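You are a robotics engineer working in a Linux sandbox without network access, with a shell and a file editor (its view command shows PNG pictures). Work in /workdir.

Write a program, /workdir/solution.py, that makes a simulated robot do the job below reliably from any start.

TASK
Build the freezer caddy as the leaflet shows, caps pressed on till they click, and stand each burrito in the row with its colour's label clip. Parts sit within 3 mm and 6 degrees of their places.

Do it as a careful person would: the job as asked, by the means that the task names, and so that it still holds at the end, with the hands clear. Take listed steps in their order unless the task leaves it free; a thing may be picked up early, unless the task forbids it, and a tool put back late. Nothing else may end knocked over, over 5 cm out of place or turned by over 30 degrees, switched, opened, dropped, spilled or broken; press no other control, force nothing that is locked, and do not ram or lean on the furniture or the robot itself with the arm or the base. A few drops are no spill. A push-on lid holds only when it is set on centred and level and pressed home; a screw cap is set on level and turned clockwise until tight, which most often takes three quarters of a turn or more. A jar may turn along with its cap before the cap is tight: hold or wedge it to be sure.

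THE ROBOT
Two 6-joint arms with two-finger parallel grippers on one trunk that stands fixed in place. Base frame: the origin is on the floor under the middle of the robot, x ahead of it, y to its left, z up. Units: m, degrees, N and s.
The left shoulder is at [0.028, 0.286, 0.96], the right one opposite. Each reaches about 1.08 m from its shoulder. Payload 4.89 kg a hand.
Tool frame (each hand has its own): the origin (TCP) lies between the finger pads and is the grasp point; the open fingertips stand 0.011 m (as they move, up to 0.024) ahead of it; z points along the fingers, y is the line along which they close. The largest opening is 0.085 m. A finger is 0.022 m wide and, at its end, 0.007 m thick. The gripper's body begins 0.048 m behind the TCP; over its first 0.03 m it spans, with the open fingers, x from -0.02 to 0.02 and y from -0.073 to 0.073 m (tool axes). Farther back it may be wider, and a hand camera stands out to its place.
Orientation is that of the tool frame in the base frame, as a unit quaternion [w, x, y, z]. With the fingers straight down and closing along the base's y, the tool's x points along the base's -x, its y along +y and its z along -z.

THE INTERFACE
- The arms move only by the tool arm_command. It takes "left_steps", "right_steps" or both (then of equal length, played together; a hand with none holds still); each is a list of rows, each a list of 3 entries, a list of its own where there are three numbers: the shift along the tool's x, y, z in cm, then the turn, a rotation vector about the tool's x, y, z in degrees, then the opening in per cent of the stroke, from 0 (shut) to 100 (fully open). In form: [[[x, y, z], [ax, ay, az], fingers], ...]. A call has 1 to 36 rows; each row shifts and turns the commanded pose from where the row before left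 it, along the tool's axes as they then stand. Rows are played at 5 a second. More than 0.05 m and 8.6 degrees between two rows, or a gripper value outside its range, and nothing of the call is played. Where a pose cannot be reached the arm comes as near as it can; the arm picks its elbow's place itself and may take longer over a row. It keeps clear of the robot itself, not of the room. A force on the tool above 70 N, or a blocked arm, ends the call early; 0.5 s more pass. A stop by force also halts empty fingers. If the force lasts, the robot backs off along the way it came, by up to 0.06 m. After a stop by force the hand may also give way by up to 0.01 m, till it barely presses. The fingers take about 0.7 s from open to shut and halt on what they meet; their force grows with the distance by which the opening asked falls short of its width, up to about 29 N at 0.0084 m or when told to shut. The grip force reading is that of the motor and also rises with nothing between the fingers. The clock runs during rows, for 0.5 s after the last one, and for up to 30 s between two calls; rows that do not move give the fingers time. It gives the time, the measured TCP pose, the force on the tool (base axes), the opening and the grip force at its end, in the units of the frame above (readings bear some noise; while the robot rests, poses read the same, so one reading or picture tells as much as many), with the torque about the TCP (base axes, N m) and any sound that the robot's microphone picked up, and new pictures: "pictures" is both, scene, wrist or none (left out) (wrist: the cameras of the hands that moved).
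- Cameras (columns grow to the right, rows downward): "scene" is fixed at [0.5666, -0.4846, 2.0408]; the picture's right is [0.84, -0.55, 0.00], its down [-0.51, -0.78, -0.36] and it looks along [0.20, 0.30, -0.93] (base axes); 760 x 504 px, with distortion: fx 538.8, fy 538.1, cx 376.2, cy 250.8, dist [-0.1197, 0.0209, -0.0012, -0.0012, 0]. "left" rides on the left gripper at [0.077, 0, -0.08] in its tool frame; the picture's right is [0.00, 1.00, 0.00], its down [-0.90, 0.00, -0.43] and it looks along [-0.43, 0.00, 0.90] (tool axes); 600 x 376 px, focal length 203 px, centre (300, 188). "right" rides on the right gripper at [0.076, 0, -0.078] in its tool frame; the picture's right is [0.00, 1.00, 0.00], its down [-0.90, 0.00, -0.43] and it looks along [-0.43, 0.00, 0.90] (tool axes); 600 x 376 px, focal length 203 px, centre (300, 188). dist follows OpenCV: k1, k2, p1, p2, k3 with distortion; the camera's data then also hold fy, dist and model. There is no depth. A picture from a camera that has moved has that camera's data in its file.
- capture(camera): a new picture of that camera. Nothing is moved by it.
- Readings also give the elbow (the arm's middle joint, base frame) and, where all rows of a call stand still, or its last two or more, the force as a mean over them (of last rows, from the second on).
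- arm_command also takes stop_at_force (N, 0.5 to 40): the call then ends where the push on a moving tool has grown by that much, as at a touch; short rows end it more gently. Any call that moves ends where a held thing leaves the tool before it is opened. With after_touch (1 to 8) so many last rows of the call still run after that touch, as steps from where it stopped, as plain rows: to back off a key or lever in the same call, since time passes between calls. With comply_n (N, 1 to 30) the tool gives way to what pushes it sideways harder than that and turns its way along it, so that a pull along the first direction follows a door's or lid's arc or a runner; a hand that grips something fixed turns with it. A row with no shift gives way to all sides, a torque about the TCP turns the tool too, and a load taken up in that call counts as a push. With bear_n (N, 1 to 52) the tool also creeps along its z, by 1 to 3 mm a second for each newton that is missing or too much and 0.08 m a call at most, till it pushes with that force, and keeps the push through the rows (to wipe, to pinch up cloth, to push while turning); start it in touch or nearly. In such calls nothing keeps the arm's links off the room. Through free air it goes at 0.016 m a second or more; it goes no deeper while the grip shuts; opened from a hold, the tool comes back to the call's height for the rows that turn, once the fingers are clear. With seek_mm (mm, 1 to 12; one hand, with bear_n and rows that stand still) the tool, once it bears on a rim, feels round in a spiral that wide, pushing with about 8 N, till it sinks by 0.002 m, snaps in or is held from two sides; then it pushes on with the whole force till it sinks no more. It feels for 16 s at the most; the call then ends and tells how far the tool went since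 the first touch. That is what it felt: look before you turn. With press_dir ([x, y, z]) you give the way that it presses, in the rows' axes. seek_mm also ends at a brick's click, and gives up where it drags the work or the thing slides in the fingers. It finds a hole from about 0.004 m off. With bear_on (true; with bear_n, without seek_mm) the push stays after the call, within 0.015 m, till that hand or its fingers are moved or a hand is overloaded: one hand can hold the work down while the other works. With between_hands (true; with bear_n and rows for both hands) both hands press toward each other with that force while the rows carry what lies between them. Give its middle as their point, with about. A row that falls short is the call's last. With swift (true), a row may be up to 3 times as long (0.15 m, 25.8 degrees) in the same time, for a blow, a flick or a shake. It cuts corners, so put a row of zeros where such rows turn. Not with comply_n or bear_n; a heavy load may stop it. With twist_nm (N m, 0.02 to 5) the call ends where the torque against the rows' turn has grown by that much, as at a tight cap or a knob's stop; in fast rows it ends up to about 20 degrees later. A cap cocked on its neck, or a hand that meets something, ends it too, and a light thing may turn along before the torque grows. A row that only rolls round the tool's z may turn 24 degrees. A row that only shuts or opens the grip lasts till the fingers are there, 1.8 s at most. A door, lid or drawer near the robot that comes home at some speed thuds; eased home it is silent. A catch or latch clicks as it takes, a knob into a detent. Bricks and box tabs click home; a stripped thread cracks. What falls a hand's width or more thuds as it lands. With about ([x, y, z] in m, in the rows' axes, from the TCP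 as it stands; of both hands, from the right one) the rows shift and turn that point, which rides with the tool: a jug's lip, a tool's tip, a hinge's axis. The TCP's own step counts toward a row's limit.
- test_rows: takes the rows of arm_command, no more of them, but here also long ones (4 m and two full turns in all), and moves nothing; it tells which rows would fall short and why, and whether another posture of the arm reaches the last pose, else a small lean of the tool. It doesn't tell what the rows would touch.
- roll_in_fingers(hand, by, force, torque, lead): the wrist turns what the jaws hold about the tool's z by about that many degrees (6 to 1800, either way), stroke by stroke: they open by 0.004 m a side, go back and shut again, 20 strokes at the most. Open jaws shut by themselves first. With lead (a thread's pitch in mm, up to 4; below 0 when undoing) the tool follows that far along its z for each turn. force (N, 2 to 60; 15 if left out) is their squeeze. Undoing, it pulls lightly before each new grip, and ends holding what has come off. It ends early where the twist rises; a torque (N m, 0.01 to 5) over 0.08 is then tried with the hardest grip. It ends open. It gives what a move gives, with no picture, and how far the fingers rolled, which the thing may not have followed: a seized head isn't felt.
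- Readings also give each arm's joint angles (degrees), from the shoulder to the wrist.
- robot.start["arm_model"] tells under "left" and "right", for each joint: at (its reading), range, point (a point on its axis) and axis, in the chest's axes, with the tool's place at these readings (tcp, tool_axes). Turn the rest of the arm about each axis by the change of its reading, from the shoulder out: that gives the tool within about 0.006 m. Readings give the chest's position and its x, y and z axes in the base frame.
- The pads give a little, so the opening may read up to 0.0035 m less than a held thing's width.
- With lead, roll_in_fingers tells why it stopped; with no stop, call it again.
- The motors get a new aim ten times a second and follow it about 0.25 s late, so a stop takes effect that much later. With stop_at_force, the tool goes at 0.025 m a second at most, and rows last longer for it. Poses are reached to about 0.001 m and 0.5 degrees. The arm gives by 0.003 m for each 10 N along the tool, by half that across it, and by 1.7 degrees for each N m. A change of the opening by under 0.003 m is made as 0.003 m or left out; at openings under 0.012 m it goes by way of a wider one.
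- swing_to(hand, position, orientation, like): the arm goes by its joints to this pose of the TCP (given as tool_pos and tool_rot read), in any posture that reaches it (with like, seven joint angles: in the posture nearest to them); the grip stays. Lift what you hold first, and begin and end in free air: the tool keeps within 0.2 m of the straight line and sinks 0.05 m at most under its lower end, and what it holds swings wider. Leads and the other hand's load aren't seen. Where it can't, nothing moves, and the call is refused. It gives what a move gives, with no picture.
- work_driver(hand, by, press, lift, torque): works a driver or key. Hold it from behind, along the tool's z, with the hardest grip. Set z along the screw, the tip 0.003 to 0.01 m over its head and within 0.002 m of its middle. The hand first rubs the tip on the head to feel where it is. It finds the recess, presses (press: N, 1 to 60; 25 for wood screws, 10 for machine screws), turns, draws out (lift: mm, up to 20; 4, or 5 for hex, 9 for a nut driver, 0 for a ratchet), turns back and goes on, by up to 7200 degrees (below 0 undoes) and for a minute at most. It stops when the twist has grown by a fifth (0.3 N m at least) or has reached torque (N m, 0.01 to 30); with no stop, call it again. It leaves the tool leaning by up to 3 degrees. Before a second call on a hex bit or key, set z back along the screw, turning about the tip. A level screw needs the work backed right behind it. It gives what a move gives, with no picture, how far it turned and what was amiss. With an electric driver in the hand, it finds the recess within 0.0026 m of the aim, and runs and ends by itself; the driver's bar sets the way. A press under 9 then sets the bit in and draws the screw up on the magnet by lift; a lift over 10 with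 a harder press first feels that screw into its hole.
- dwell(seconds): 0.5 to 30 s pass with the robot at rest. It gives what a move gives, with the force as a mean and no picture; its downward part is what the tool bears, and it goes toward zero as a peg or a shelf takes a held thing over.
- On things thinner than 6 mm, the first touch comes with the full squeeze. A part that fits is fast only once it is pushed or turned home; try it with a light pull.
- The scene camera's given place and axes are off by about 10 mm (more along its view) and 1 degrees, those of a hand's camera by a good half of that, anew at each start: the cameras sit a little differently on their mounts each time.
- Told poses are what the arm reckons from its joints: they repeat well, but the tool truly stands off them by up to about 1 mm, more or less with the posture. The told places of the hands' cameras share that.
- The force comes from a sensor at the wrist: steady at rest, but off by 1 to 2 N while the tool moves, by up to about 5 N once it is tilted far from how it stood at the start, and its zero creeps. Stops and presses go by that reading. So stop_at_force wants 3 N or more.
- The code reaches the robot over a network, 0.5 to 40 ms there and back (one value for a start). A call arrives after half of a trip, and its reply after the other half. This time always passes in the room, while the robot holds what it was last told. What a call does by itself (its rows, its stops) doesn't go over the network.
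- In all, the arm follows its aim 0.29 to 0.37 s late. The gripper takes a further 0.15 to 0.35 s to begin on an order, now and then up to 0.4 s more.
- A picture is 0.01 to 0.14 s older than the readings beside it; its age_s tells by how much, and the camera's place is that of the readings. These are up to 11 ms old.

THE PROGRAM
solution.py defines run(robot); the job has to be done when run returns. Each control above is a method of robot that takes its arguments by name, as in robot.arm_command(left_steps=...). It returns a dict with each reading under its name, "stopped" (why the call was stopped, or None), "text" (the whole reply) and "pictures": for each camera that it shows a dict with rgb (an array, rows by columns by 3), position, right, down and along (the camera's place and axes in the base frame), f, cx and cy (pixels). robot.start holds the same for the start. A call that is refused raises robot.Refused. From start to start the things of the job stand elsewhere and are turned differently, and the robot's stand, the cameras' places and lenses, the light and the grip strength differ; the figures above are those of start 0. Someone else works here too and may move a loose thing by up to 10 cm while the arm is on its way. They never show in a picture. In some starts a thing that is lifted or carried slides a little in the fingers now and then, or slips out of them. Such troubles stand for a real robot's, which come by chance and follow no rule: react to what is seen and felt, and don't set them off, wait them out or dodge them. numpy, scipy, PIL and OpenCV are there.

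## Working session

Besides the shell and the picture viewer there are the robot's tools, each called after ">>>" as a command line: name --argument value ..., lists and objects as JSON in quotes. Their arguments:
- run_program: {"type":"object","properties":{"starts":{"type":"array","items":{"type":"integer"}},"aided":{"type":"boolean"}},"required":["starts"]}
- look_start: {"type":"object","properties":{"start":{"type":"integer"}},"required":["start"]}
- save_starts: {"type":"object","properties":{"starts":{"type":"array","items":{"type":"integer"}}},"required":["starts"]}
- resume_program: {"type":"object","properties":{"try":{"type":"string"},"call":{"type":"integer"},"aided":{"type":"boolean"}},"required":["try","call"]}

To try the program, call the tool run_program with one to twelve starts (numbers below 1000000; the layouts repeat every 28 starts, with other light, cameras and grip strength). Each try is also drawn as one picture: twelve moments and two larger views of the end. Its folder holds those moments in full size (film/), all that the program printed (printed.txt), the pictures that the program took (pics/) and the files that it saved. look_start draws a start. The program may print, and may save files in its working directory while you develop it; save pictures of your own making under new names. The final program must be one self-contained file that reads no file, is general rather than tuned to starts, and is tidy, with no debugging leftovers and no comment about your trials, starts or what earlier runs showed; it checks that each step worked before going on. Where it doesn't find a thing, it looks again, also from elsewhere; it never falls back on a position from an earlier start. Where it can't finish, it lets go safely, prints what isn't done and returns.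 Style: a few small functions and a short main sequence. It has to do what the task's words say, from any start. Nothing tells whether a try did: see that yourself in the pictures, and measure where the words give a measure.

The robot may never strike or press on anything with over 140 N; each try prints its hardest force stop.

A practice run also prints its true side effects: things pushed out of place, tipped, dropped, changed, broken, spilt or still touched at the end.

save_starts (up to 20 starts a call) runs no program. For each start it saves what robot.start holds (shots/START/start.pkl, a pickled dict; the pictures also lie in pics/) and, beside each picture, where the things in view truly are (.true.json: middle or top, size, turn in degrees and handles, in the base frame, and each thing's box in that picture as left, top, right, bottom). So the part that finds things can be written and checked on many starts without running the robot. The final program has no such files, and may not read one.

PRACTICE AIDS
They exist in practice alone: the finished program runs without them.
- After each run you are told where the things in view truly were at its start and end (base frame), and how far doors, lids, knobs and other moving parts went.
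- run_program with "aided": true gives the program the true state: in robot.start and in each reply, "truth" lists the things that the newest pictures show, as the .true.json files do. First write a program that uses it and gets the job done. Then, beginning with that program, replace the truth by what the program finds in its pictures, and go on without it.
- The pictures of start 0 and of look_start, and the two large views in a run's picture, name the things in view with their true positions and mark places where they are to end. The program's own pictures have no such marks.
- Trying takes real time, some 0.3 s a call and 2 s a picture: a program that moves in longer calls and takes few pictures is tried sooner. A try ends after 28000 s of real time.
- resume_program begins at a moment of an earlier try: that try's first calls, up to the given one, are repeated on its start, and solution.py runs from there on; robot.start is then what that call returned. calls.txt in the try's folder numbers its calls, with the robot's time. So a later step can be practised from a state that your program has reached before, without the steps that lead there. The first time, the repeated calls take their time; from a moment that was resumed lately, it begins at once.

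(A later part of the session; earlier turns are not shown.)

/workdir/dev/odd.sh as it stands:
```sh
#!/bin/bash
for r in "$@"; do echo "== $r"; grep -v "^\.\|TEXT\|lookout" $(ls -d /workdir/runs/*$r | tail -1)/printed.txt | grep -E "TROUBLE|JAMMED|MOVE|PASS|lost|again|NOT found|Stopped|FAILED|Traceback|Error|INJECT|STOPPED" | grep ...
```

```bash
cd /workdir && cat src/h_*.py dev/tail.py
```

```text
# ---------------------------------------------------------------- handling

def follow_part(bench, hold, part):
    """Look at the part with the hand that is about to grasp it; returns the hold for where it is now."""
    before = part.pose
    match = refit([bench.look(arm) for arm in (hold.arm, part.holder) if arm], part, bench.things, (8, 5, 3, 2))
    print("   before grasp", round(match, 2), offset(before, part.pose).round(1))  #DBG
    if match < MATCH:
        raise Trouble(f"the {part.shape.name} is not where it was")
    motion = part.pose @ inv(before)
    return hold._replace(tool=motion @ hold.tool, away=motion @ hold.away, above=motion @ hold.above)


def close_in(bench, hold, part):
    """Bring the fingers round a part and shut them; returns the hold as it was made."""
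    arm, grasp = hold.arm, hold.grasp
    arm.grip(min(arm.opening, grasp.opening))
    bench.travel(arm, hold.away)
    arm.grip(grasp.opening)
    hold = follow_part(bench, hold, part)
    try:
        arm.move([hold.away, hold.tool], step=4, stop_at_force=6)
        if not within(hold.tool, follow_part(bench, hold, part).tool, 6, 8):
            raise Trouble(f"the {part.shape.name} has moved")
        arm.settle(hold.tool)
        arm.grip(0)
        print("   gripped", round(arm.gap, 1), offset(hold.tool, arm.pose).round(1), arm.force)  #DBG
        if not -3.5 < arm.gap - grasp.width < 7:
            raise Trouble(f"the {part.shape.name} was not grasped")
    except Trouble:
        arm.grip(grasp.opening)
        arm.follow([hold.away], step=15)
        raise
    part.local, part.holder, arm.grasp = inv(grasp.pose), arm, grasp
    return hold


def take(bench, hold, part):
    """Grasp a part and lift it clear, unless it is in hand already."""
    if not part.holder:
        bench.stand_by(bench.other(hold.arm))
        hold.arm.move([close_in(bench, hold, part).above], step=10)


def post_lookout(bench, hold):
    """Bring the free hand's camera to where it sees the held part over its place."""
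    arm, lookout = hold.arm, bench.other(hold.arm)
    sweep = [link for tool in (hold.tool, hold.away) for link in arm.body(arm.posture(tool), hold.grasp.opening)]
    target = (2 * hold.pose + bench.base.pose)[:3, 3] / 3 + [0, 0, 20]
    for distance, tilt, side in product((260, 320, 400), (55, 45), (45, 30, 60, 15)):
        pose = lookout.looking(target, bench.site @ pointing(90 - lookout.side * side, tilt), distance)
        if lookout.reaches(pose) and bench.margin(lookout, pose, sweep) > 25:
            print("   lookout", distance, tilt, side)  #DBG
            return bench.travel(lookout, pose)


def inspect(bench, arm, part, tight, starts, loose):
    """Refit the caddy and a part to both hands' pictures; returns how well the part matches.

    Small errors are allowed for first, then a caddy that was pushed, then a part that is far off."""
    views, base = (bench.look(arm), bench.look(bench.other(arm))), bench.base
    sights = list(product(views, {base, part, *bench.built()}))
    frames = {base: [1.5, 1.5, 0.7, 0, 0, 0.7], part: tight, views[1]: [1.2, 1.2, 1.2, 0.2, 0.2, 0.2]}
    before = [frame.local for frame in frames]  #DBG
    match = fit(sights, bench.things, frames)
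    pushed = reconsider(bench, views, base, match[base], [base.local], [6, 6, 0, 0, 0, 3])
    if reconsider(bench, views, part, match[part], starts, loose) or pushed:
        print("   (reconsidered)", pushed, round(match[base], 2), round(match[part], 2))  #DBG
        match = fit(sights, bench.things, frames)
    print("   inspect @%d" % views[0].n, round(match[bench.base], 2), round(match[part], 2), *[offset(b, f.local).round(1) for b, f in zip(before, frames)][:2], truth_error(bench, part))  #DBG
    if match[base] < MATCH * 0.7:
        raise Trouble("the caddy is not where it was")
    return match[part]


def find_in_hand(bench, arm, part):
    """See how the held part sits in the fingers, where it may have slid or swung."""
    swing, twist = 6 if part.shape.radius > 40 else 0.4, 4 if part.shape.rounding > 10 else 0.3
    starts = [inv(arm.pose) @ shift(z=-slide) @ arm.pose @ turn(y=swing * angle) @ part.local
              for slide, angle in product((0, 8, 16, 24), (0, 1.7, -1.7))]
    inspect(bench, arm, part, [2, 0.3, 1, 0.2, 0.4, 0.2], starts, [5, 0.3, 5, 0.3, swing, twist])


def lower(arm, part, tool, goal):
    """Push the held part straight down; tells whether it went home."""
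    if part.shape is CAP:
        arm.follow([shift(z=-18) @ tool, tool], step=3, stop_at_force=20)
        return "snap" in arm.heard
    arm.follow([shift(z=-4) @ tool, tool], step=2, stop_at_force=4.5)
    return not arm.stopped or (part.pose - goal)[2, 3] < (8 if part.shape.radius > 40 else 4.5)


def let_go(hold, part, local, holder=None):
    """Open the fingers and draw them back."""
    arm = hold.arm
    arm.grip(hold.grasp.opening)
    part.local, part.holder = local, holder
    arm.move([arm.pose @ inv(hold.tool) @ hold.away], step=10)


def check_seat(bench, arm, part):
    """See that a part has stayed in its place after the fingers left it."""
    seat, play = part.local, 3 if part.shape.rounding > 10 else 1
    match = inspect(bench, arm, part, [play, play, 0.7, play, play, 1],
                    [shift(z=lift) @ seat for lift in (0, 8, 16)], [play, play, 4, play, play, 1])
    if part.shape is not CAP and (match < MATCH * 0.6 or (part.local - seat)[2, 3] > 3 + 2 * play):
        part.attach(None)
        raise Trouble(f"the {part.shape.name} did not stay in its place")
    part.local = part.local if play > 1 else seat


def insert(bench, hold, part, goal):
    """Lower the held part into the caddy, trying a little to each side while it meets a rim."""
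    arm, base = hold.arm, bench.base
    release, hover = inv(base.pose) @ hold.pose, shift(z=(hold.above - hold.tool)[2, 3])
    bench.travel(arm, hold.above)
    post_lookout(bench, hold)
    for x, y in part.shape.offsets:
        find_in_hand(bench, arm, part)
        tool = base.pose @ release @ shift(x, y) @ inv(part.local)
        arm.settle(hover @ tool)
        home = lower(arm, part, tool, base.pose @ goal)
        print("   lowered" if home else "   JAMMED", (x, y), bool(arm.stopped), arm.heard, offset(tool, arm.pose).round(1), arm.force, round(arm.gap, 1))  #DBG
        if home:
            break
        arm.move([hover @ tool], step=10)
    else:
        raise Trouble(f"the {part.shape.name} does not go home")
    let_go(hold, part, shift(z=(goal - release)[2, 3]) @ release, base)
    check_seat(bench, arm, part)


def free_spots(bench, part):
    """Other poses in which a part could rest, the handiest first."""
    shape, obstacles = part.shape, bench.without(part)[1:]
    if shape in PANELS:
        return bench.free_slots()

    def cost(place):
        space = min(thing.shape.distance(placed(inv(thing.pose) @ place, np.array([[0, 0, 20]])))[0] for thing in obstacles)
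        return place[0, 3] + norm((place - part.pose)[:2, 3]) + 6 * max(shape.radius + 60 - space, 0)

    places = sorted((bench.site @ shift(x, y) for x in range(-440, 441, 40) for y in range(-120, 121, 40)), key=cost)
    spots = (place @ turn(z=yaw) @ rest for place, rest, yaw in product(places[:24:2], shape.rests, range(0, 360, 30)))
    return (spot for spot in spots if clearance([Thing(shape, spot)], obstacles) > 15 and not within(spot, part.pose, 30, 20))


def put_down(bench, hold, part):
    arm = hold.arm
    bench.travel(arm, hold.above)
    arm.follow([shift(z=-15) @ hold.tool], step=2, stop_at_force=4.5)
    let_go(hold, part, hold.pose)
    match = refit([bench.look(arm)], part, bench.things, (14, 10, 6, 4, 2))
    print("   set down", round(match, 2), offset(hold.pose, part.pose).round(1), truth_error(bench, part))  #DBG
    if match < MATCH:
        raise Trouble(f"the {part.shape.name} did not stay where it was put")


def set_aside(bench, part, goal=None):
    """Move a part to a free spot, if asked to one from where it can be taken to a goal. Tells whether there is one."""
    shape, obstacles = part.shape, bench.without(part)
    takes = pickups(part, bench.arms, obstacles, shape.skews)

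    def plans():
        for spot in free_spots(bench, part):
            then = [] if goal is None else direct(shape, pickups(Thing(shape, spot), bench.arms, obstacles), goal, obstacles, shape.drops)
            now = then is not None and direct(shape, takes, spot, obstacles)
            if now:
                yield [*now, *then]

    plan = min(islice(plans(), 6), key=total_cost, default=None)
    if plan:
        print("MOVE", shape.name, describe(bench, part), "to", describe(bench, Thing(shape, plan[1].pose)), *map(describe_hold, plan))  #DBG
        take(bench, plan[0], part)
        put_down(bench, plan[1], part)
    return bool(plan)


def hand_over(bench, part, goal):
    """Pass a part from one hand to the other, into a grasp that suits its goal. Tells whether there is a way."""
    obstacles = bench.without(part)
    places = [placed(bench.site, np.array(place)) for place in product((-200, 0, 200), (-50,), (120, 170, 220))]
    plan = relay(part.shape, pickups(part, bench.arms, obstacles, part.shape.skews), goal, bench.arms, places, obstacles)
    if plan:
        print("PASS", part.shape.name, describe(bench, part), *map(describe_hold, plan), (inv(bench.site) @ plan[1].pose)[:3, 3])  #DBG
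        first, give, receive = plan
        take(bench, first, part)
        bench.stand_by(receive.arm)
        bench.travel(give.arm, give.tool)
        close_in(bench, receive, part)
        give.arm.grip(give.grasp.opening)
        give.arm.move([give.away], step=10)
        bench.stand_by(give.arm)
    return bool(plan)


def advance(bench, shape, goal):
    """Put a part of this shape into its place, or else where that can be done next."""
    target, loose = bench.base.pose @ goal, bench.loose(shape)
    parts = bench.loads() or [part for part in loose if part.askew] or loose
    if not parts:
        raise Trouble(f"no {shape.name} is in sight")
    for skews in ((0,), shape.skews[:5]):
        plans = {part: direct(shape, pickups(part, bench.arms, bench.without(part), skews), target,
                              bench.without(part), shape.drops) for part in parts}
        part = min(filter(plans.get, parts), key=lambda part: total_cost(plans[part]), default=None)
        if part:
            print(shape.name, describe(bench, part), *map(describe_hold, plans[part]))  #DBG
            take(bench, plans[part][0], part)
            return insert(bench, plans[part][1], part, goal)
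    ways = (hand_over, set_aside) if shape in PANELS else (set_aside, hand_over)
    if not any(way(bench, part, target) for way in ways for part in parts):
        raise Trouble(f"the {shape.name} is out of reach")


def recover(bench, side):
    """After trouble: feel what the hands still hold, lift them clear and look over everything again."""
    for arm in bench.arms:
        for part in bench.held_by(arm):
            if not arm.still_holds():
                bench.things.remove(part)
        if bench.margin(arm, arm.pose) < 8:
            arm.follow([shift(z=60) @ arm.pose], step=5, stop_at_force=8)
    views = look_round(bench, AROUND_BASE + OVER_COUNTER, side)
    relocate(bench, views)
    for thing in update(bench, views, anyhow=True):
        views += look_round(bench, CLOSE_UP, side, (inv(bench.site) @ thing.pose)[:3, 3])
        bench.things.remove(thing)
    update(bench, views, anyhow=True)


def install(bench, shape, goal):
    """Work at one step until its part is in place."""
    trouble, sides = None, [0, 35, -30, 15, 50]
    for _ in range(12):
        try:
            if trouble:
                recover(bench, sides.pop(0))
            if not bench.filled(goal):
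                advance(bench, shape, goal)
            if bench.filled(goal):
                return
            trouble = None
        except Trouble as error:
            print("TROUBLE", error, "@%d" % _R.n)  #DBG
            trouble = error
            if not sides:
                break
    raise trouble or Trouble(f"the {shape.name} is out of reach")


def withdraw(bench):
    """Put down whatever is still in hand and move the arms clear."""
    for part in bench.loads():
        with suppress(Trouble):
            set_aside(bench, part)
    for arm in bench.arms:
        with suppress(Trouble):
            for part in bench.held_by(arm):
                arm.follow([shift(z=-300) @ arm.pose], step=4, stop_at_force=5)
                arm.grip(arm.grasp.opening)
                part.attach(None)
                arm.follow([arm.pose @ shift(z=-60)], step=10)
            bench.stand_by(arm)


def run(robot):
    bench = Bench(robot)
    try:
        update(bench, find_base(bench) + look_round(bench, OVER_COUNTER))
        for shape, goal in STEPS:
            install(bench, shape, goal)
    except Trouble as trouble:
        missing = [shape.name for shape, goal in STEPS if not bench.filled(goal)]
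        print(f"Stopped, as {trouble}. Not in place: {', '.join(missing)}.")
    withdraw(bench)


# ---- development helpers
import pickle as _pickle, time as _time, traceback as _tb, io as _io
np.set_printoptions(suppress=True, linewidth=200, precision=2)
class _Rec:
    def __init__(s, robot): s.r, s.n, s.start, s.Refused, s.truth, s.t = robot, 0, robot.start, robot.Refused, {}, 0; s.note(robot.start)
    def note(s, r):
        s.t = r.get('time_s', s.t)
        for p in (r.get('pictures') or {}).values(): p['n'] = s.n
        if r.get('truth') is not None: s.truth = r['truth']
        if r.get('heard') and r['heard'] != 'snap': print('   HEARD', r['heard'], 'call', s.n)
        if r.get('stopped') and 'as much as was asked' not in r['stopped']: print('   STOPPED', r['stopped'], 'call', s.n)
        odd = [l for l in r.get('text', '').split('\n') if l and 'joints allow' not in l and not l.startswith(('left_', 'right_', 'chest', 'time', 'heard', 'stopped', 'picture'))]
        if odd and 'time_s' in r and s.n: print('   TEXT', odd, s.n)
        return r
    def arm_command(s, **k):
        s.n += 1
        if _D.get('now') and _D['now'][0] == _D.get('phase'):
            key = [a for a in k if a.endswith('_steps')][0]; rows = k[key]
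            if rows[0][2] == 0 and len(rows) > 2:
                cut = max(int(_D['now'][1] * (len(rows) - 2 if _D['phase'] != 'lower' else 8)), 0); gap = (_B[0].arms[key[0] == 'r'].gap + 9) / .85
                tail = (rows[cut:cut + 3] + [[[0, 0, 0], [0, 0, 0], 0]] * 6)[:6]
                k = {key: rows[:cut][:30] + [[a, b, gap] for a, b, _ in tail]}
                r = s.note(s.r.arm_command(**k)); s.n += 1
                print('INJECT', _D.pop('now'), 'row', cut, 'of', len(rows), 'at', (inv(_B[0].site) @ np.r_[np.multiply(r[key[:-5] + 'tool_pos'], 1000), 1])[:3].round(), '@%d' % s.n)
                r = s.note(s.r.arm_command(**{key: [[[0, 0, 0], [0, 0, 0], 0]] * 6})); r['stopped'] = 'the held thing left the tool'
                return r
        return s.note(s.r.arm_command(**k))
    def capture(s, **k): s.n += 1; return s.note(s.r.capture(**k))
    def dwell(s, **k): s.n += 1; return s.note(s.r.dwell(**k))
def describe(bench, t):
    P = inv(bench.site) @ t.pose
    up = int(np.argmax(abs(P[2, :3]))); ax = 0 if up == 2 or 'burr' not in t.shape.name else 2
    return '@%d t%d (%.0f %.0f %.0f up%s%s yaw %.0f) %s' % (_R.n, _R.t, *P[:3, 3], '+-'[int(P[2, up] < 0)], 'xyz'[up], np.degrees(np.arctan2(P[1, ax], P[0, ax])), truth_error(bench, t))
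def describe_hold(h):
    p = h.arm.posture(h.tool)
    return '[%s c%.0f t%.0f r%.0f e%.0f s%.0f o%.0f g(%.0f %.0f)]' % (h.arm.name[0].upper(), h.cost, np.degrees(np.arccos(min(1, -h.tool[2, 2]))), np.degrees(np.arcsin(h.tool[2, 1])), p[2], p[5], h.grasp.opening, h.grasp.pose[0, 3], h.grasp.pose[2, 3])
def truth_error(bench, t):
    c = [o for o in _R.truth if o['name'].split()[-1] == t.shape.name.split()[-1]]
    if not c: return ''
    o = min(c, key=lambda o: norm(np.multiply(o['centre'], 1000) - t.pose[:3, 3]))
    return 'TRUE%s tilt %s' % (((np.multiply(o['centre'], 1000) - t.pose[:3, 3]) @ bench.site[:3, :3]).round(1), o.get('tilt'))
class _P(_pickle.Pickler):
    def persistent_id(s, o):
        if isinstance(o, type) and o.__name__ in ('Thing', 'Frame', 'View', 'Arm', 'Bench', 'Grasp', 'Hold'): return ('global', o.__name__)
        if isinstance(o, Shape):
            n = [k for k, v in globals().items() if v is o]
            return ('global', n[0]) if n else ('fingers', [g for g in range(-2, 90) if fingers(g) is o][0])
        if isinstance(o, _Rec): return ('none',)
        if isinstance(o, np.ndarray) and o.size > 20000: return ('none',)
_vi = View.__init__
def _vinit(self, arm, picture, *a):
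    _vi(self, arm, picture, *a); self.n, self.arm = picture['n'], arm
    if _B[0] is not None:
        with open('state.pkl', 'ab') as f: _B[0].truth = _R.truth; _P(f).dump((self.n, self, _B[0]))
View.__init__ = _vinit
_B = [None]; _bi = Bench.__init__
def _binit(self, robot): _bi(self, robot); _B[0] = self
Bench.__init__ = _binit
_D = {}
def _phased(f, name):
    def g(*a, **k):
        old = _D.get('phase'); _D['phase'] = name if name != 'carry' or a[0].held_by(a[1]) else None
        try: return f(*a, **k)
        finally: _D['phase'] = old
    return g
Bench.travel, take, lower = _phased(Bench.travel, 'carry'), _phased(take, 'lift'), _phased(lower, 'lower')
_install = install
def install(bench, shape, goal):
    i = [g is goal for _, g in STEPS].index(True)
    if i > _CFG.get('last', 99): return
    rng = np.random.default_rng([_R.seed, i, _CFG.get('seed', 0)]); _D.pop('now', None)
    if i in _CFG.get('drops', {}): _D['now'] = _CFG['drops'][i]
    elif rng.random() < _CFG.get('p', 0): _D['now'] = (str(rng.choice(['carry', 'lower', 'lift'], p=[.8, .1, .1])), round(rng.random(), 2))
    try: _install(bench, shape, goal)
    except Trouble as t:
        print('FAILED', i, shape.name, t, '@%d' % _R.n); _D['fails'] = _D.get('fails', 0) + 1
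        if not _CFG.get('p') or _D['fails'] > 1 or bench.loads(): raise
def _resume(robot):
    import base64
    class U(_pickle.Unpickler):
        def persistent_load(s, p): return None if p[0] == 'none' else fingers(p[1]) if p[0] == 'fingers' else globals()[p[1]]
    b = _B[0] = U(_io.BytesIO(base64.b64decode(_CFG['state']))).load()[2]; b.robot = robot
    for a in b.arms: a.robot = robot; a.read(robot.start)
    try:
        if _CFG.get('recover'): recover(b, 0)
        for shape, goal in STEPS: install(b, shape, goal)
    except Trouble as t: print('Stopped', t)
    withdraw(b)
_run = _resume if 'state' in _CFG else run
def run(robot):
    global _R
    _R = _Rec(robot); _R.n = _CFG.get('n', 0); _R.seed = int(abs(robot.start['left_tool_pos'][0] * 1e4 + robot.start['right_tool_pos'][1] * 1e7)); t0 = _time.process_time()
    try: _run(_R)
    except Exception: print(_tb.format_exc())
    for i in range(2): print('.' * 1 + ' ' * 1500 + '.')
    print('END calls', _R.n, 'time', _R.t, 'cpu', round(_time.process_time() - t0))
```

>>> run_program --starts '[18,0,5,11,19,7]' --aided true

```text
start 18: the program ran to its end; ended at 2039 s after 715 calls; force stops 0; side effects: none; picture: runs/018_start18/film.png
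truly, at the start (base frame, m): caddy base middle [0.843, 0.005, 0.951], turned -69.0 degrees; side panel middle [0.758, 0.218, 0.948], turned -72.0 degrees; end panel middle [0.663, 0.187, 0.948], turned -72.0 degrees; short divider middle [0.848, -0.226, 0.948], turned -72.0 degrees; side panel middle [0.806, 0.233, 0.948], turned -72.0 degrees; end panel middle [0.71, 0.203, 0.948], turned -72.0 degrees; short divider middle [0.896, -0.211, 0.948], turned -72.0 degrees; long divider middle [0.943, -0.195, 0.948], turned -72.0 degrees; label clip middle [0.714, -0.147, 0.927], turned -82.0 degrees; frozen burrito middle [0.62, 0.326, 0.931], turned 15.0 degrees; frozen burrito middle [0.681, 0.372, 0.931], turned 19.0 degrees; frozen burrito middle [0.891, 0.366, 0.931], turned -7.0 degrees; label clip middle [0.771, -0.323, 0.915], turned -152.0 degrees; frozen burrito middle [0.859, -0.423, 0.931], turned 12.0 degrees; frozen burrito middle [0.923, -0.38, 0.931], turned -161.0 degrees; frozen burrito middle [1.039, -0.314, 0.931], turned -147.0 degrees
truly, at the end (base frame, m): caddy base middle [0.843, 0.005, 0.951], turned -69.0 degrees; side panel middle [0.895, 0.025, 0.952], turned -69.0 degrees; end panel middle [0.873, -0.073, 0.952], turned -159.0 degrees; short divider middle [0.832, 0.031, 0.952], turned 21.0 degrees; side panel middle [0.79, -0.015, 0.952], turned -69.0 degrees; end panel middle [0.813, 0.083, 0.952], turned 21.0 degrees; short divider middle [0.852, -0.021, 0.952], turned 21.0 degrees; long divider middle [0.843, 0.005, 0.952], turned 111.0 degrees; label clip middle [0.703, -0.147, 0.927], turned -113.0 degrees; frozen burrito middle [0.62, 0.326, 0.931], turned 15.0 degrees; frozen burrito middle [0.681, 0.372, 0.931], turned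 19.0 degrees; frozen burrito middle [0.891, 0.366, 0.931], turned -7.0 degrees; label clip middle [0.771, -0.323, 0.915], turned -152.0 degrees; frozen burrito middle [0.859, -0.423, 0.931], turned 12.0 degrees; frozen burrito middle [0.923, -0.38, 0.931], turned -161.0 degrees; frozen burrito middle [1.039, -0.314, 0.931], turned -147.0 degrees
                                                                                                                                                                                                                                                                                                                                                                                                                                                                                                                                                                                                                                                                                                                                                                                                                                                                                                                                                                                                 .
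.                                                                                                                                                                                                                                                                                                                                                                                                                                                                                                                                                                                                                                                                                                                                                                                                                                                                                                                                                                                                                                                                                                                                                                                                                                                                                                                                                                                                                                                                                                                                                            .
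END calls 715 time 2038.6 cpu 312

start 0: the program ran to its end; ended at 2564 s after 850 calls; force stops 0; side effects: none; picture: runs/018_start0/film.png
truly, at the start (base frame, m): caddy base middle [0.81, -0.026, 0.951], turned -72.0 degrees; side panel middle [0.723, 0.182, 0.948], turned -72.0 degrees; end panel middle [0.627, 0.152, 0.948], turned -72.0 degrees; short divider middle [0.82, -0.267, 0.948], turned -66.0 degrees; side panel middle [0.77, 0.198, 0.948], turned -72.0 degrees; end panel middle [0.675, 0.167, 0.948], turned -72.0 degrees; short divider middle [0.865, -0.246, 0.948], turned -66.0 degrees; long divider middle [0.911, -0.225, 0.948], turned -66.0 degrees; label clip middle [0.723, -0.158, 0.927], turned 28.0 degrees; frozen burrito middle [0.58, 0.289, 0.931], turned 14.0 degrees; frozen burrito middle [0.646, 0.336, 0.931], turned 19.0 degrees; frozen burrito middle [0.74, 0.394, 0.931], turned 41.0 degrees; label clip middle [0.723, -0.326, 0.927], turned -66.0 degrees; frozen burrito middle [0.82, -0.444, 0.931], turned 19.0 degrees; frozen burrito middle [0.887, -0.416, 0.931], turned -161.0 degrees; frozen burrito middle [1.077, -0.383, 0.931], turned 177.0 degrees
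truly, at the end (base frame, m): caddy base middle [0.81, -0.026, 0.951], turned -73.0 degrees; side panel middle [0.864, -0.008, 0.952], turned -73.0 degrees; end panel middle [0.835, -0.106, 0.952], turned -163.0 degrees; short divider middle [0.801, 0.001, 0.952], turned 17.0 degrees; side panel middle [0.757, -0.042, 0.952], turned -73.0 degrees; end panel middle [0.785, 0.055, 0.952], turned 17.0 degrees; short divider middle [0.818, -0.052, 0.952], turned 17.0 degrees; long divider middle [0.809, -0.025, 0.952], turned 107.0 degrees; label clip middle [0.756, -0.042, 0.983], turned 107.0 degrees; frozen burrito middle [0.784, -0.031, 0.977], turned -157.0 degrees; frozen burrito middle [0.679, 0.235, 0.95], turned -11.0 degrees; frozen burrito middle [0.8, -0.087, 0.977], turned 17.0 degrees; label clip middle [0.865, -0.01, 0.983], turned -73.0 degrees; frozen burrito middle [0.833, -0.016, 0.977], turned -31.0 degrees; frozen burrito middle [0.822, 0.036, 0.977], turned 32.0 degrees; frozen burrito middle [0.85, -0.07, 0.977], turned 154.0 degrees
                                                                                                                                                                                                                                                                                                                                                                                                                                                                                                                                                                                                                                                                                                                                                                                                                                                                                                                                                                                                 .
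.                                                                                                                                                                                                                                                                                                                                                                                                                                                                                                                                                                                                                                                                                                                                                                                                                                                                                                                                                                                                                                                                                                                                                                                                                                                                                                                                                                                                                                                                                                                                                            .
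END calls 850 time 2563.9 cpu 355

start 5: the program ran to its end; ended at 3061 s after 981 calls; force stops 0; side effects: none; picture: runs/018_start5/film.png
truly, at the start (base frame, m): caddy base middle [0.81, -0.026, 0.951], turned -72.0 degrees; side panel middle [0.723, 0.182, 0.948], turned -72.0 degrees; end panel middle [0.627, 0.152, 0.948], turned -72.0 degrees; short divider middle [0.813, -0.261, 0.948], turned -72.0 degrees; side panel middle [0.77, 0.198, 0.948], turned -72.0 degrees; end panel middle [0.675, 0.167, 0.948], turned -72.0 degrees; short divider middle [0.86, -0.246, 0.948], turned -72.0 degrees; long divider middle [0.908, -0.231, 0.948], turned -72.0 degrees; label clip middle [0.721, -0.305, 0.927], turned 128.0 degrees; frozen burrito middle [0.573, 0.313, 0.931], turned 14.0 degrees; frozen burrito middle [0.646, 0.336, 0.931], turned 19.0 degrees; frozen burrito middle [0.829, 0.293, 0.931], turned 58.0 degrees; label clip middle [0.883, -0.516, 0.927], turned 168.0 degrees; frozen burrito middle [0.815, -0.439, 0.931], turned 13.0 degrees; frozen burrito middle [0.887, -0.416, 0.931], turned -161.0 degrees; frozen burrito middle [0.973, -0.374, 0.931], turned 165.0 degrees
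truly, at the end (base frame, m): caddy base middle [0.811, -0.026, 0.951], turned -73.0 degrees; side panel middle [0.941, 0.045, 0.912], turned -72.0 degrees; end panel middle [0.835, -0.107, 0.952], turned 17.0 degrees; short divider middle [0.802, 0.001, 0.952], turned 17.0 degrees; side panel middle [0.865, -0.01, 0.952], turned -73.0 degrees; end panel middle [0.786, 0.055, 0.952], turned 17.0 degrees; short divider middle [0.818, -0.052, 0.952], turned 17.0 degrees; long divider middle [0.81, -0.025, 0.952], turned -73.0 degrees; label clip middle [0.756, -0.041, 0.939], turned -72.0 degrees; frozen burrito middle [0.573, 0.313, 0.931], turned 14.0 degrees; frozen burrito middle [0.646, 0.336, 0.931], turned 19.0 degrees; frozen burrito middle [0.829, 0.293, 0.931], turned 58.0 degrees; label clip middle [0.883, -0.516, 0.927], turned 168.0 degrees; frozen burrito middle [0.815, -0.439, 0.931], turned 13.0 degrees; frozen burrito middle [0.887, -0.416, 0.931], turned -161.0 degrees; frozen burrito middle [0.973, -0.374, 0.931], turned 165.0 degrees
                                                                                                                                                                                                                                                                                                                                                                                                                                                                                                                                                                                                                                                                                                                                                                                                                                                                                                                                                                                                 .
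.                                                                                                                                                                                                                                                                                                                                                                                                                                                                                                                                                                                                                                                                                                                                                                                                                                                                                                                                                                                                                                                                                                                                                                                                                                                                                                                                                                                                                                                                                                                                                            .
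END calls 981 time 3061.1 cpu 401

start 11: the program ran to its end; ended at 1372 s after 422 calls; force stops 0; side effects: none; picture: runs/018_start11/film.png
truly, at the start (base frame, m): caddy base middle [0.846, -0.061, 0.951], turned -72.0 degrees; side panel middle [0.758, 0.147, 0.948], turned -72.0 degrees; end panel middle [0.663, 0.116, 0.948], turned -72.0 degrees; short divider middle [0.848, -0.297, 0.948], turned -72.0 degrees; side panel middle [0.806, 0.162, 0.948], turned -72.0 degrees; end panel middle [0.71, 0.132, 0.948], turned -72.0 degrees; short divider middle [0.896, -0.282, 0.948], turned -72.0 degrees; long divider middle [0.943, -0.266, 0.948], turned -72.0 degrees; label clip middle [0.712, -0.226, 0.927], turned -52.0 degrees; frozen burrito middle [0.609, 0.278, 0.931], turned 14.0 degrees; frozen burrito middle [0.869, 0.299, 0.931], turned 57.0 degrees; frozen burrito middle [0.739, 0.357, 0.931], turned 27.0 degrees; label clip middle [0.802, -0.215, 0.927], turned 172.0 degrees; frozen burrito middle [0.85, -0.475, 0.931], turned 13.0 degrees; frozen burrito middle [0.935, -0.461, 0.931], turned -158.0 degrees; frozen burrito middle [1.141, -0.379, 0.931], turned -125.0 degrees
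truly, at the end (base frame, m): caddy base middle [0.841, -0.346, 0.951], turned -80.0 degrees; side panel middle [0.896, -0.335, 0.952], turned -79.0 degrees; end panel middle [0.826, -0.263, 0.952], turned -170.0 degrees; short divider middle [0.836, -0.318, 0.952], turned 11.0 degrees; side panel middle [0.787, -0.356, 0.952], turned 100.0 degrees; end panel middle [0.857, -0.428, 0.952], turned -170.0 degrees; short divider middle [0.796, -0.465, 0.979], turned -79.0 degrees; long divider middle [0.898, -0.523, 0.948], turned -77.0 degrees; label clip middle [0.712, -0.226, 0.927], turned -52.0 degrees; frozen burrito middle [0.609, 0.278, 0.931], turned 14.0 degrees; frozen burrito middle [0.869, 0.299, 0.931], turned 57.0 degrees; frozen burrito middle [0.739, 0.357, 0.931], turned 27.0 degrees; label clip middle [0.748, -0.268, 0.927], turned 101.0 degrees; frozen burrito middle [0.848, -0.598, 0.931], turned 15.0 degrees; frozen burrito middle [0.89, -0.594, 0.931], turned 30.0 degrees; frozen burrito middle [1.141, -0.379, 0.931], turned -125.0 degrees
                                                                                                                                                                                                                                                                                                                                                                                                                                                                                                                                                                                                                                                                                                                                                                                                                                                                                                                                                                                                 .
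.                                                                                                                                                                                                                                                                                                                                                                                                                                                                                                                                                                                                                                                                                                                                                                                                                                                                                                                                                                                                                                                                                                                                                                                                                                                                                                                                                                                                                                                                                                                                                            .
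END calls 422 time 1371.8 cpu 175

start 19: the program ran to its end; ended at 968 s after 274 calls; force stops 0; side effects: none; picture: runs/018_start19/film.png
truly, at the start (base frame, m): caddy base middle [0.846, 0.08, 0.951], turned -72.0 degrees; side panel middle [0.758, 0.288, 0.948], turned -72.0 degrees; end panel middle [0.663, 0.258, 0.948], turned -72.0 degrees; short divider middle [0.848, -0.155, 0.948], turned -72.0 degrees; side panel middle [0.806, 0.304, 0.948], turned -72.0 degrees; end panel middle [0.71, 0.273, 0.948], turned -72.0 degrees; short divider middle [0.896, -0.14, 0.948], turned -72.0 degrees; long divider middle [0.943, -0.125, 0.948], turned -72.0 degrees; label clip middle [0.728, -0.089, 0.927], turned 6.0 degrees; frozen burrito middle [0.613, 0.401, 0.931], turned 8.0 degrees; frozen burrito middle [0.681, 0.442, 0.931], turned 19.0 degrees; frozen burrito middle [0.767, 0.479, 0.931], turned 32.0 degrees; label clip middle [0.703, -0.03, 0.927], turned 176.0 degrees; frozen burrito middle [0.857, -0.344, 0.931], turned 14.0 degrees; frozen burrito middle [0.923, -0.31, 0.931], turned -161.0 degrees; frozen burrito middle [1.051, -0.287, 0.931], turned -149.0 degrees
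truly, at the end (base frame, m): caddy base middle [0.846, 0.08, 0.951], turned -72.0 degrees; side panel middle [0.874, 0.275, 0.918], turned -75.0 degrees; end panel middle [0.663, 0.258, 0.948], turned -72.0 degrees; short divider middle [0.848, -0.155, 0.948], turned -72.0 degrees; side panel middle [0.806, 0.304, 0.948], turned -72.0 degrees; end panel middle [0.71, 0.273, 0.948], turned -72.0 degrees; short divider middle [0.896, -0.14, 0.948], turned -72.0 degrees; long divider middle [0.943, -0.125, 0.948], turned -72.0 degrees; label clip middle [0.728, -0.089, 0.927], turned 6.0 degrees; frozen burrito middle [0.613, 0.401, 0.931], turned 8.0 degrees; frozen burrito middle [0.681, 0.442, 0.931], turned 19.0 degrees; frozen burrito middle [0.767, 0.479, 0.931], turned 32.0 degrees; label clip middle [0.703, -0.03, 0.927], turned 176.0 degrees; frozen burrito middle [0.857, -0.344, 0.931], turned 14.0 degrees; frozen burrito middle [0.923, -0.31, 0.931], turned -161.0 degrees; frozen burrito middle [1.051, -0.287, 0.931], turned -149.0 degrees
                                                                                                                                                                                                                                                                                                                                                                                                                                                                                                                                                                                                                                                                                                                                                                                                                                                                                                                                                                                                  .
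.                                                                                                                                                                                                                                                                                                                                                                                                                                                                                                                                                                                                                                                                                                                                                                                                                                                                                                                                                                                                                                                                                                                                                                                                                                                                                                                                                                                                                                                                                                                                                            .
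END calls 274 time 967.6 cpu 116

start 7: the program ran to its end; ended at 3044 s after 955 calls; force stops 0; side effects: none; picture: runs/018_start7/film.png
truly, at the start (base frame, m): caddy base middle [0.81, 0.045, 0.951], turned -72.0 degrees; side panel middle [0.723, 0.253, 0.948], turned -72.0 degrees; end panel middle [0.627, 0.223, 0.948], turned -72.0 degrees; short divider middle [0.813, -0.191, 0.948], turned -72.0 degrees; side panel middle [0.77, 0.268, 0.948], turned -72.0 degrees; end panel middle [0.675, 0.238, 0.948], turned -72.0 degrees; short divider middle [0.86, -0.175, 0.948], turned -72.0 degrees; long divider middle [0.908, -0.16, 0.948], turned -72.0 degrees; label clip middle [0.696, -0.136, 0.927], turned -24.0 degrees; frozen burrito middle [0.573, 0.384, 0.931], turned 14.0 degrees; frozen burrito middle [0.646, 0.407, 0.931], turned 19.0 degrees; frozen burrito middle [0.82, 0.449, 0.931], turned 8.0 degrees; label clip middle [0.746, -0.292, 0.927], turned -98.0 degrees; frozen burrito middle [0.815, -0.368, 0.931], turned 13.0 degrees; frozen burrito middle [0.887, -0.345, 0.931], turned -161.0 degrees; frozen burrito middle [1.028, -0.296, 0.931], turned -133.0 degrees
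truly, at the end (base frame, m): caddy base middle [0.81, 0.045, 0.951], turned -72.0 degrees; side panel middle [0.863, 0.063, 0.952], turned -72.0 degrees; end panel middle [0.835, -0.035, 0.952], turned -162.0 degrees; short divider middle [0.801, 0.072, 0.952], turned 18.0 degrees; side panel middle [0.756, 0.028, 0.952], turned -72.0 degrees; end panel middle [0.784, 0.125, 0.952], turned 18.0 degrees; short divider middle [0.818, 0.019, 0.952], turned 18.0 degrees; long divider middle [0.902, 0.105, 0.912], turned -72.0 degrees; label clip middle [0.756, 0.028, 0.983], turned -72.0 degrees; frozen burrito middle [0.801, -0.017, 0.977], turned -86.0 degrees; frozen burrito middle [0.766, 0.088, 0.977], turned -27.0 degrees; frozen burrito middle [0.783, 0.035, 0.977], turned -25.0 degrees; label clip middle [0.862, 0.068, 0.983], turned -72.0 degrees; frozen burrito middle [0.822, 0.108, 0.977], turned 18.0 degrees; frozen burrito middle [0.838, 0.054, 0.977], turned 46.0 degrees; frozen burrito middle [0.852, -0.002, 0.977], turned -30.0 degrees
                                                                                                                                                                                                                                                                                                                                                                                                                                                                                                                                                                                                                                                                                                                                                                                                                                                                                                                                                                                                 .
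.                                                                                                                                                                                                                                                                                                                                                                                                                                                                                                                                                                                                                                                                                                                                                                                                                                                                                                                                                                                                                                                                                                                                                                                                                                                                                                                                                                                                                                                                                                                                                            .
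END calls 955 time 3044.3 cpu 432
```

```bash
cd /workdir && N=60 W=170 dev/odd.sh 018_start11 018_start19 018_start18
```

```text
== 018_start11
INJECT ('carry', 0.79) row 11 of 17 at [-17 -55 165] @75
 found again side panel [0.83 0.82 0.82 0.81] askew @108 (-59 -68 30 up+z yaw 1) TRUE[-0.9 -0.3 0.2] tilt 3
 found again side panel [0.82 0.82 0.82 0.81] askew @126 (-59 -68 30 up+z yaw 1) TRUE[-0.7 -0.1 -0.1] tilt 3
 JAMMED (0, 0.0) True [-0.6 0.2 -58.8 -0.2 0 0.3] [0.8 -2.2 0.4] 3.8
INJECT ('lift', 0.44) row 0 of 4 at [-207 -116 94] @161
 found again end panel [0.84 0.83 0.77 0.73] @197 (-219 -117 38 up+z yaw 1) TRUE[0.9 0.4 0] tilt 0
 found again end panel [0.82 0.82 0.82 0.71] @214 (-218 -117 38 up+z yaw 1) TRUE[0.4 0.1 0] tilt 0
INJECT ('lower', 0.77) row 6 of 36 at [-23 4 125] @269
 found again short divider [0.59 0.33 0.28 0.15] askew @304 (-22 6 42 up+z yaw 91) TRUE[0.9 -0.3 0.3] tilt 3
 found again short divider [0.65 0.52 0.3 0.2] askew @322 (-21 6 42 up+z yaw 91) TRUE[0.1 -0.3 0.3] tilt 3
INJECT ('carry', 0.92) row 11 of 15 at [34 -5 143] @335
TROUBLE the right arm did not arrive: it fell short @337
 lost rack @370 (231 -36 0 up+z yaw 0) 
 lost long divider @370 (224 31 38 up+z yaw 7) TRUE[26.4 -108.9 4] tilt 0
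 lost green burrito @370 (403 -110 21 up+y yaw -3) TRUE[116.5 -29.4 0] tilt 90
 lost green burrito @370 (414 -26 21 up+y yaw -174) TRUE[113.1 -28.4 0] tilt 90
 lost green clip @370 (140 -81 17 up+z yaw 62) TRUE[34.4 -67.1 0] tilt 0
 lost cap @370 (97 -107 8 up+z yaw -25) 
 NOT found again rack [0.26 0.24 0.23 0.15] @370 (422 -90 0 up+z yaw -6) 
 NOT found again long divider [0.19 0.16 0.12 0.12] @370 (249 -84 38 up+z yaw 85) TRUE[1.7 5.7 4] tilt 0
 found again green burrito [0.46 0.45 0.43 0.43] @370 (518 -139 21 up+y yaw -173) TRUE[0.9 -0.7 0] tilt 90
 found again green burrito [0.49 0.43 0.42 0.42] @370 (527 -54 21 up+y yaw -169) TRUE[0.4 -0.6 0] tilt 90
 found again green clip [0.63 0.29 0.28 0.23] @370 (174 -148 17 up+z yaw -6) TRUE[0.4 -0.1 0] tilt 0
 found again cap [0.9 0.8 0.77 0.76] @370 (111 -142 8 up+z yaw 83) 
TROUBLE the left arm did not arrive: it fell short @377
 found again rack [0.53 0.52 0.28 0.23] @408 (423 -90 0 up+z yaw -6) 
 NOT found again long divider [0.34 0.23 0.21 0.2] @408 (442 -16 38 up+z yaw -1) TRUE[27.5 -2.2 0] tilt 0
TROUBLE the right arm did not arrive: it fell short @417
FAILED 5 short divider the right arm did not arrive: it fell short @417
Stopped, as the right arm did not arrive: it fell short Not in place: short divider, long divider, cap, cap, cap, cap, red clip, green clip, red burrito, red burrito, red
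MOVE short divider @417 (438 -65 132 up+z yaw 60) TRUE[-13 -23 -35.8] tilt 90 to @417 (415 -165 38 up+z yaw -6) TRUE[10.3 77 58] tilt 90 [R c0 t16 r-0 e55 s1 o21 g(-12 26
== 018_start19
INJECT ('carry', 0.4) row 6 of 17 at [-134 73 165] @52
 found again side panel [0.87 0.87 0.64 0.37] askew @85 (-178 78 8 up-y yaw -4) TRUE[0.1 -0.1 -0] tilt 90
 found again side panel [0.86 0.86 0.85 0.58] askew @103 (-178 78 8 up-y yaw -4) TRUE[0.4 -0.2 -0] tilt 90
TROUBLE the side panel is out of reach @103
TROUBLE the side panel is out of reach @137
TROUBLE the side panel is out of reach @170
FAILED 0 side panel the side panel is out of reach @170
TROUBLE the side panel is out of reach @170
TROUBLE the side panel is out of reach @204
TROUBLE the side panel is out of reach @238
TROUBLE the side panel is out of reach @272
FAILED 1 side panel the side panel is out of reach @272
Stopped, as the side panel is out of reach Not in place: side panel, side panel, end panel, end panel, short divider, short divider, long divider, cap, cap, cap, cap, red
== 018_start18
INJECT ('carry', 0.52) row 7 of 16 at [46 -32 166] @138
 lost red clip @174 (89 -182 17 up+z yaw -16) TRUE[-4.3 -7.1 0] tilt 0
 found again short divider [0.75 0.75 0.75 0.46] askew @174 (121 -125 8 up+y yaw -73) TRUE[-0.1 -0.7 -0.2] tilt 88
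 found again red clip [0.9 0.81 0.81 0.79] @174 (85 -189 17 up+z yaw -44) TRUE[-0.1 0 0] tilt 0
 found again short divider [0.73 0.73 0.73 0.73] askew @207 (121 -126 8 up-y yaw 107) TRUE[-0.1 -0.5 -0.2] tilt 88
 found again red clip [0.94 0.83 0.83 0.55] @207 (85 -189 17 up+z yaw -44) TRUE[-0.3 -0.1 0] tilt 0
PASS short divider @207 (121 -126 8 up-y yaw 107) TRUE[-0.1 -0.5 -0.2] tilt 88 [R c40 t6 r-2 e62 s-152 o76 g(-40 0)] [R c319 t42 r-40 e66 s108 o76 g(-40 0)] [L c327 t48 r
INJECT ('lift', 0.8) row 1 of 4 at [211 -32 94] @251
 found again short divider [0.86 0.86 0.48 0.39] @287 (222 -32 38 up+z yaw -1) TRUE[0.3 0.2 0] tilt 0
 found again short divider [0.84 0.84 0.34 0.24] @305 (222 -33 38 up+z yaw -1) TRUE[0.3 0.4 0] tilt 0
PASS long divider @324 (231 17 38 up+z yaw -1) TRUE[-0.4 0.3 0] tilt 0 [R c38 t45 r0 e24 s104 o27 g(7 23)] [R c275 t33 r-0 e46 s-119 o27 g(7 23)] [L c271 t27 r-0 e77 s-96
INJECT ('carry', 0.28) row 4 of 17 at [-57 -119 63] @431
 found again cap [0.49 0.45 0.4 0.4] askew @467 (-64 -92 12 up+x yaw -153) 
 found again cap [0.66 0.58 0.4 0.37] @487 (-64 -92 12 up+y yaw -48) 
TROUBLE the cap is out of reach @487
 JAMMED (0.0, 0.0) True [-7.3 -0.2 -6 0.1 -1 -0.4] [0.8 0.9 2.1] 22.1
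 JAMMED (1.5, 0.0) True [-7.1 -0.2 -6.2 0.3 -0.5 0.1] [0.8 0.7 3.1] 22.1
 JAMMED (-1.5, 0.0) True [-6.4 0.2 -6.1 0 -0.7 -0.4] [0.2 0.6 1.4] 22.1
 JAMMED (0.0, 1.5) True [-6.9 -0.2 -6.2 -0.1 -0.9 -0] [0.7 1.2 3.2] 22.1
 JAMMED (0.0, -1.5) True [-6.9 -0.5 -6.2 -0.2 -0.5 0.2] [-0.8 0.1 2.7] 22.1
 JAMMED (3.0, 0.0) True [-6.5 0.2 -6 0.3 -0.5 0.1] [-0.1 0 2.2] 22.1
 JAMMED (-3.0, 0.0) True [-5.8 0.8 -4.8 0.1 -1 0] [0.1 0.4 1.5] 22.1
 JAMMED (1.5, 1.5) True [-6 0.3 -5.6 0 -0.8 -0.1] [-1.4 -0.2 3] 22.1
 JAMMED (-1.5, -1.5) True [-5.7 0.1 -5.6 0.2 -0.9 -0.5] [-1 0 2.4] 22.1
 JAMMED (0.0, 3.0) True [-6.1 0.9 -5.5 0.1 -0.6 0.1] [-0.4 -0.1 2.3] 22.1
 JAMMED (0.0, -3.0) True [-5.7 0.1 -5.8 0 -0.8 -0] [-0.2 0.2 2.6] 22.1
TROUBLE the cap does not go home @604
 JAMMED (0.0, 0.0) True [-5.8 0.4 -5.7 0.4 -0.7 -0.4] [-0.5 0.5 2.3] 22.1
 JAMMED (1.5, 0.0) True [-6.4 0 -5.6 -0.1 -0.6 -0.5] [-0.4 0.2 2.1] 22.1
 JAMMED (-1.5, 0.0) True [-5 -0.3 -5.9 0 -0.7 -0.1] [0 0.1 2.2] 22.1
 JAMMED (0.0, 1.5) True [-5.7 0.4 -5.6 0.2 -0.4 0.2] [0.2 0.7 1.9] 22.1
 JAMMED (0.0, -1.5) True [-6.5 -0.1 -5.5 -0.2 -0.5 -0.2] [-0.2 0.3 2.6] 22.1
 JAMMED (3.0, 0.0) True [-6 0.1 -5.9 0.2 -0.5 0.1] [-0.5 0 2.4] 22.1
 JAMMED (-3.0, 0.0) True [-4.4 -0.2 -5.2 0.5 -1.5 -0.3] [-0.4 0.1 1.7] 22.1
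 JAMMED (1.5, 1.5) True [-5.8 -0.2 -5.8 0.2 -0.6 -0.1] [-1 0.2 2] 22.1
 JAMMED (-1.5, -1.5) True [-5.6 -0.2 -5.2 0.4 -0.7 -0.4] [-0.3 0.4 2.4] 22.1
 JAMMED (0.0, 3.0) True [-4.7 0.1 -5.8 -0.1 -0.5 0.1] [-0.4 0.6 2] 22.1
 JAMMED (0.0, -3.0) True [-5.8 0.4 -5.7 0.2 -0.3 -0.5] [-0.1 0.2 2.9] 22.1
TROUBLE the cap does not go home @707
FAILED 10 cap the cap does not go home @707
Stopped, as the cap does not go home Not in place: cap, red clip, green clip, red burrito, red burrito, red burrito, green burrito, green burrito, green burrito.
MOVE cap @707 (82 -62 104 up+z yaw 105) to @707 (120 -120 12 up-x yaw -85) [R c0 t50 r0 e93 s20 o38 g(-19 19)] [R c18 t40 r-0 e59 s-61 o38 g(-19 19)]
```

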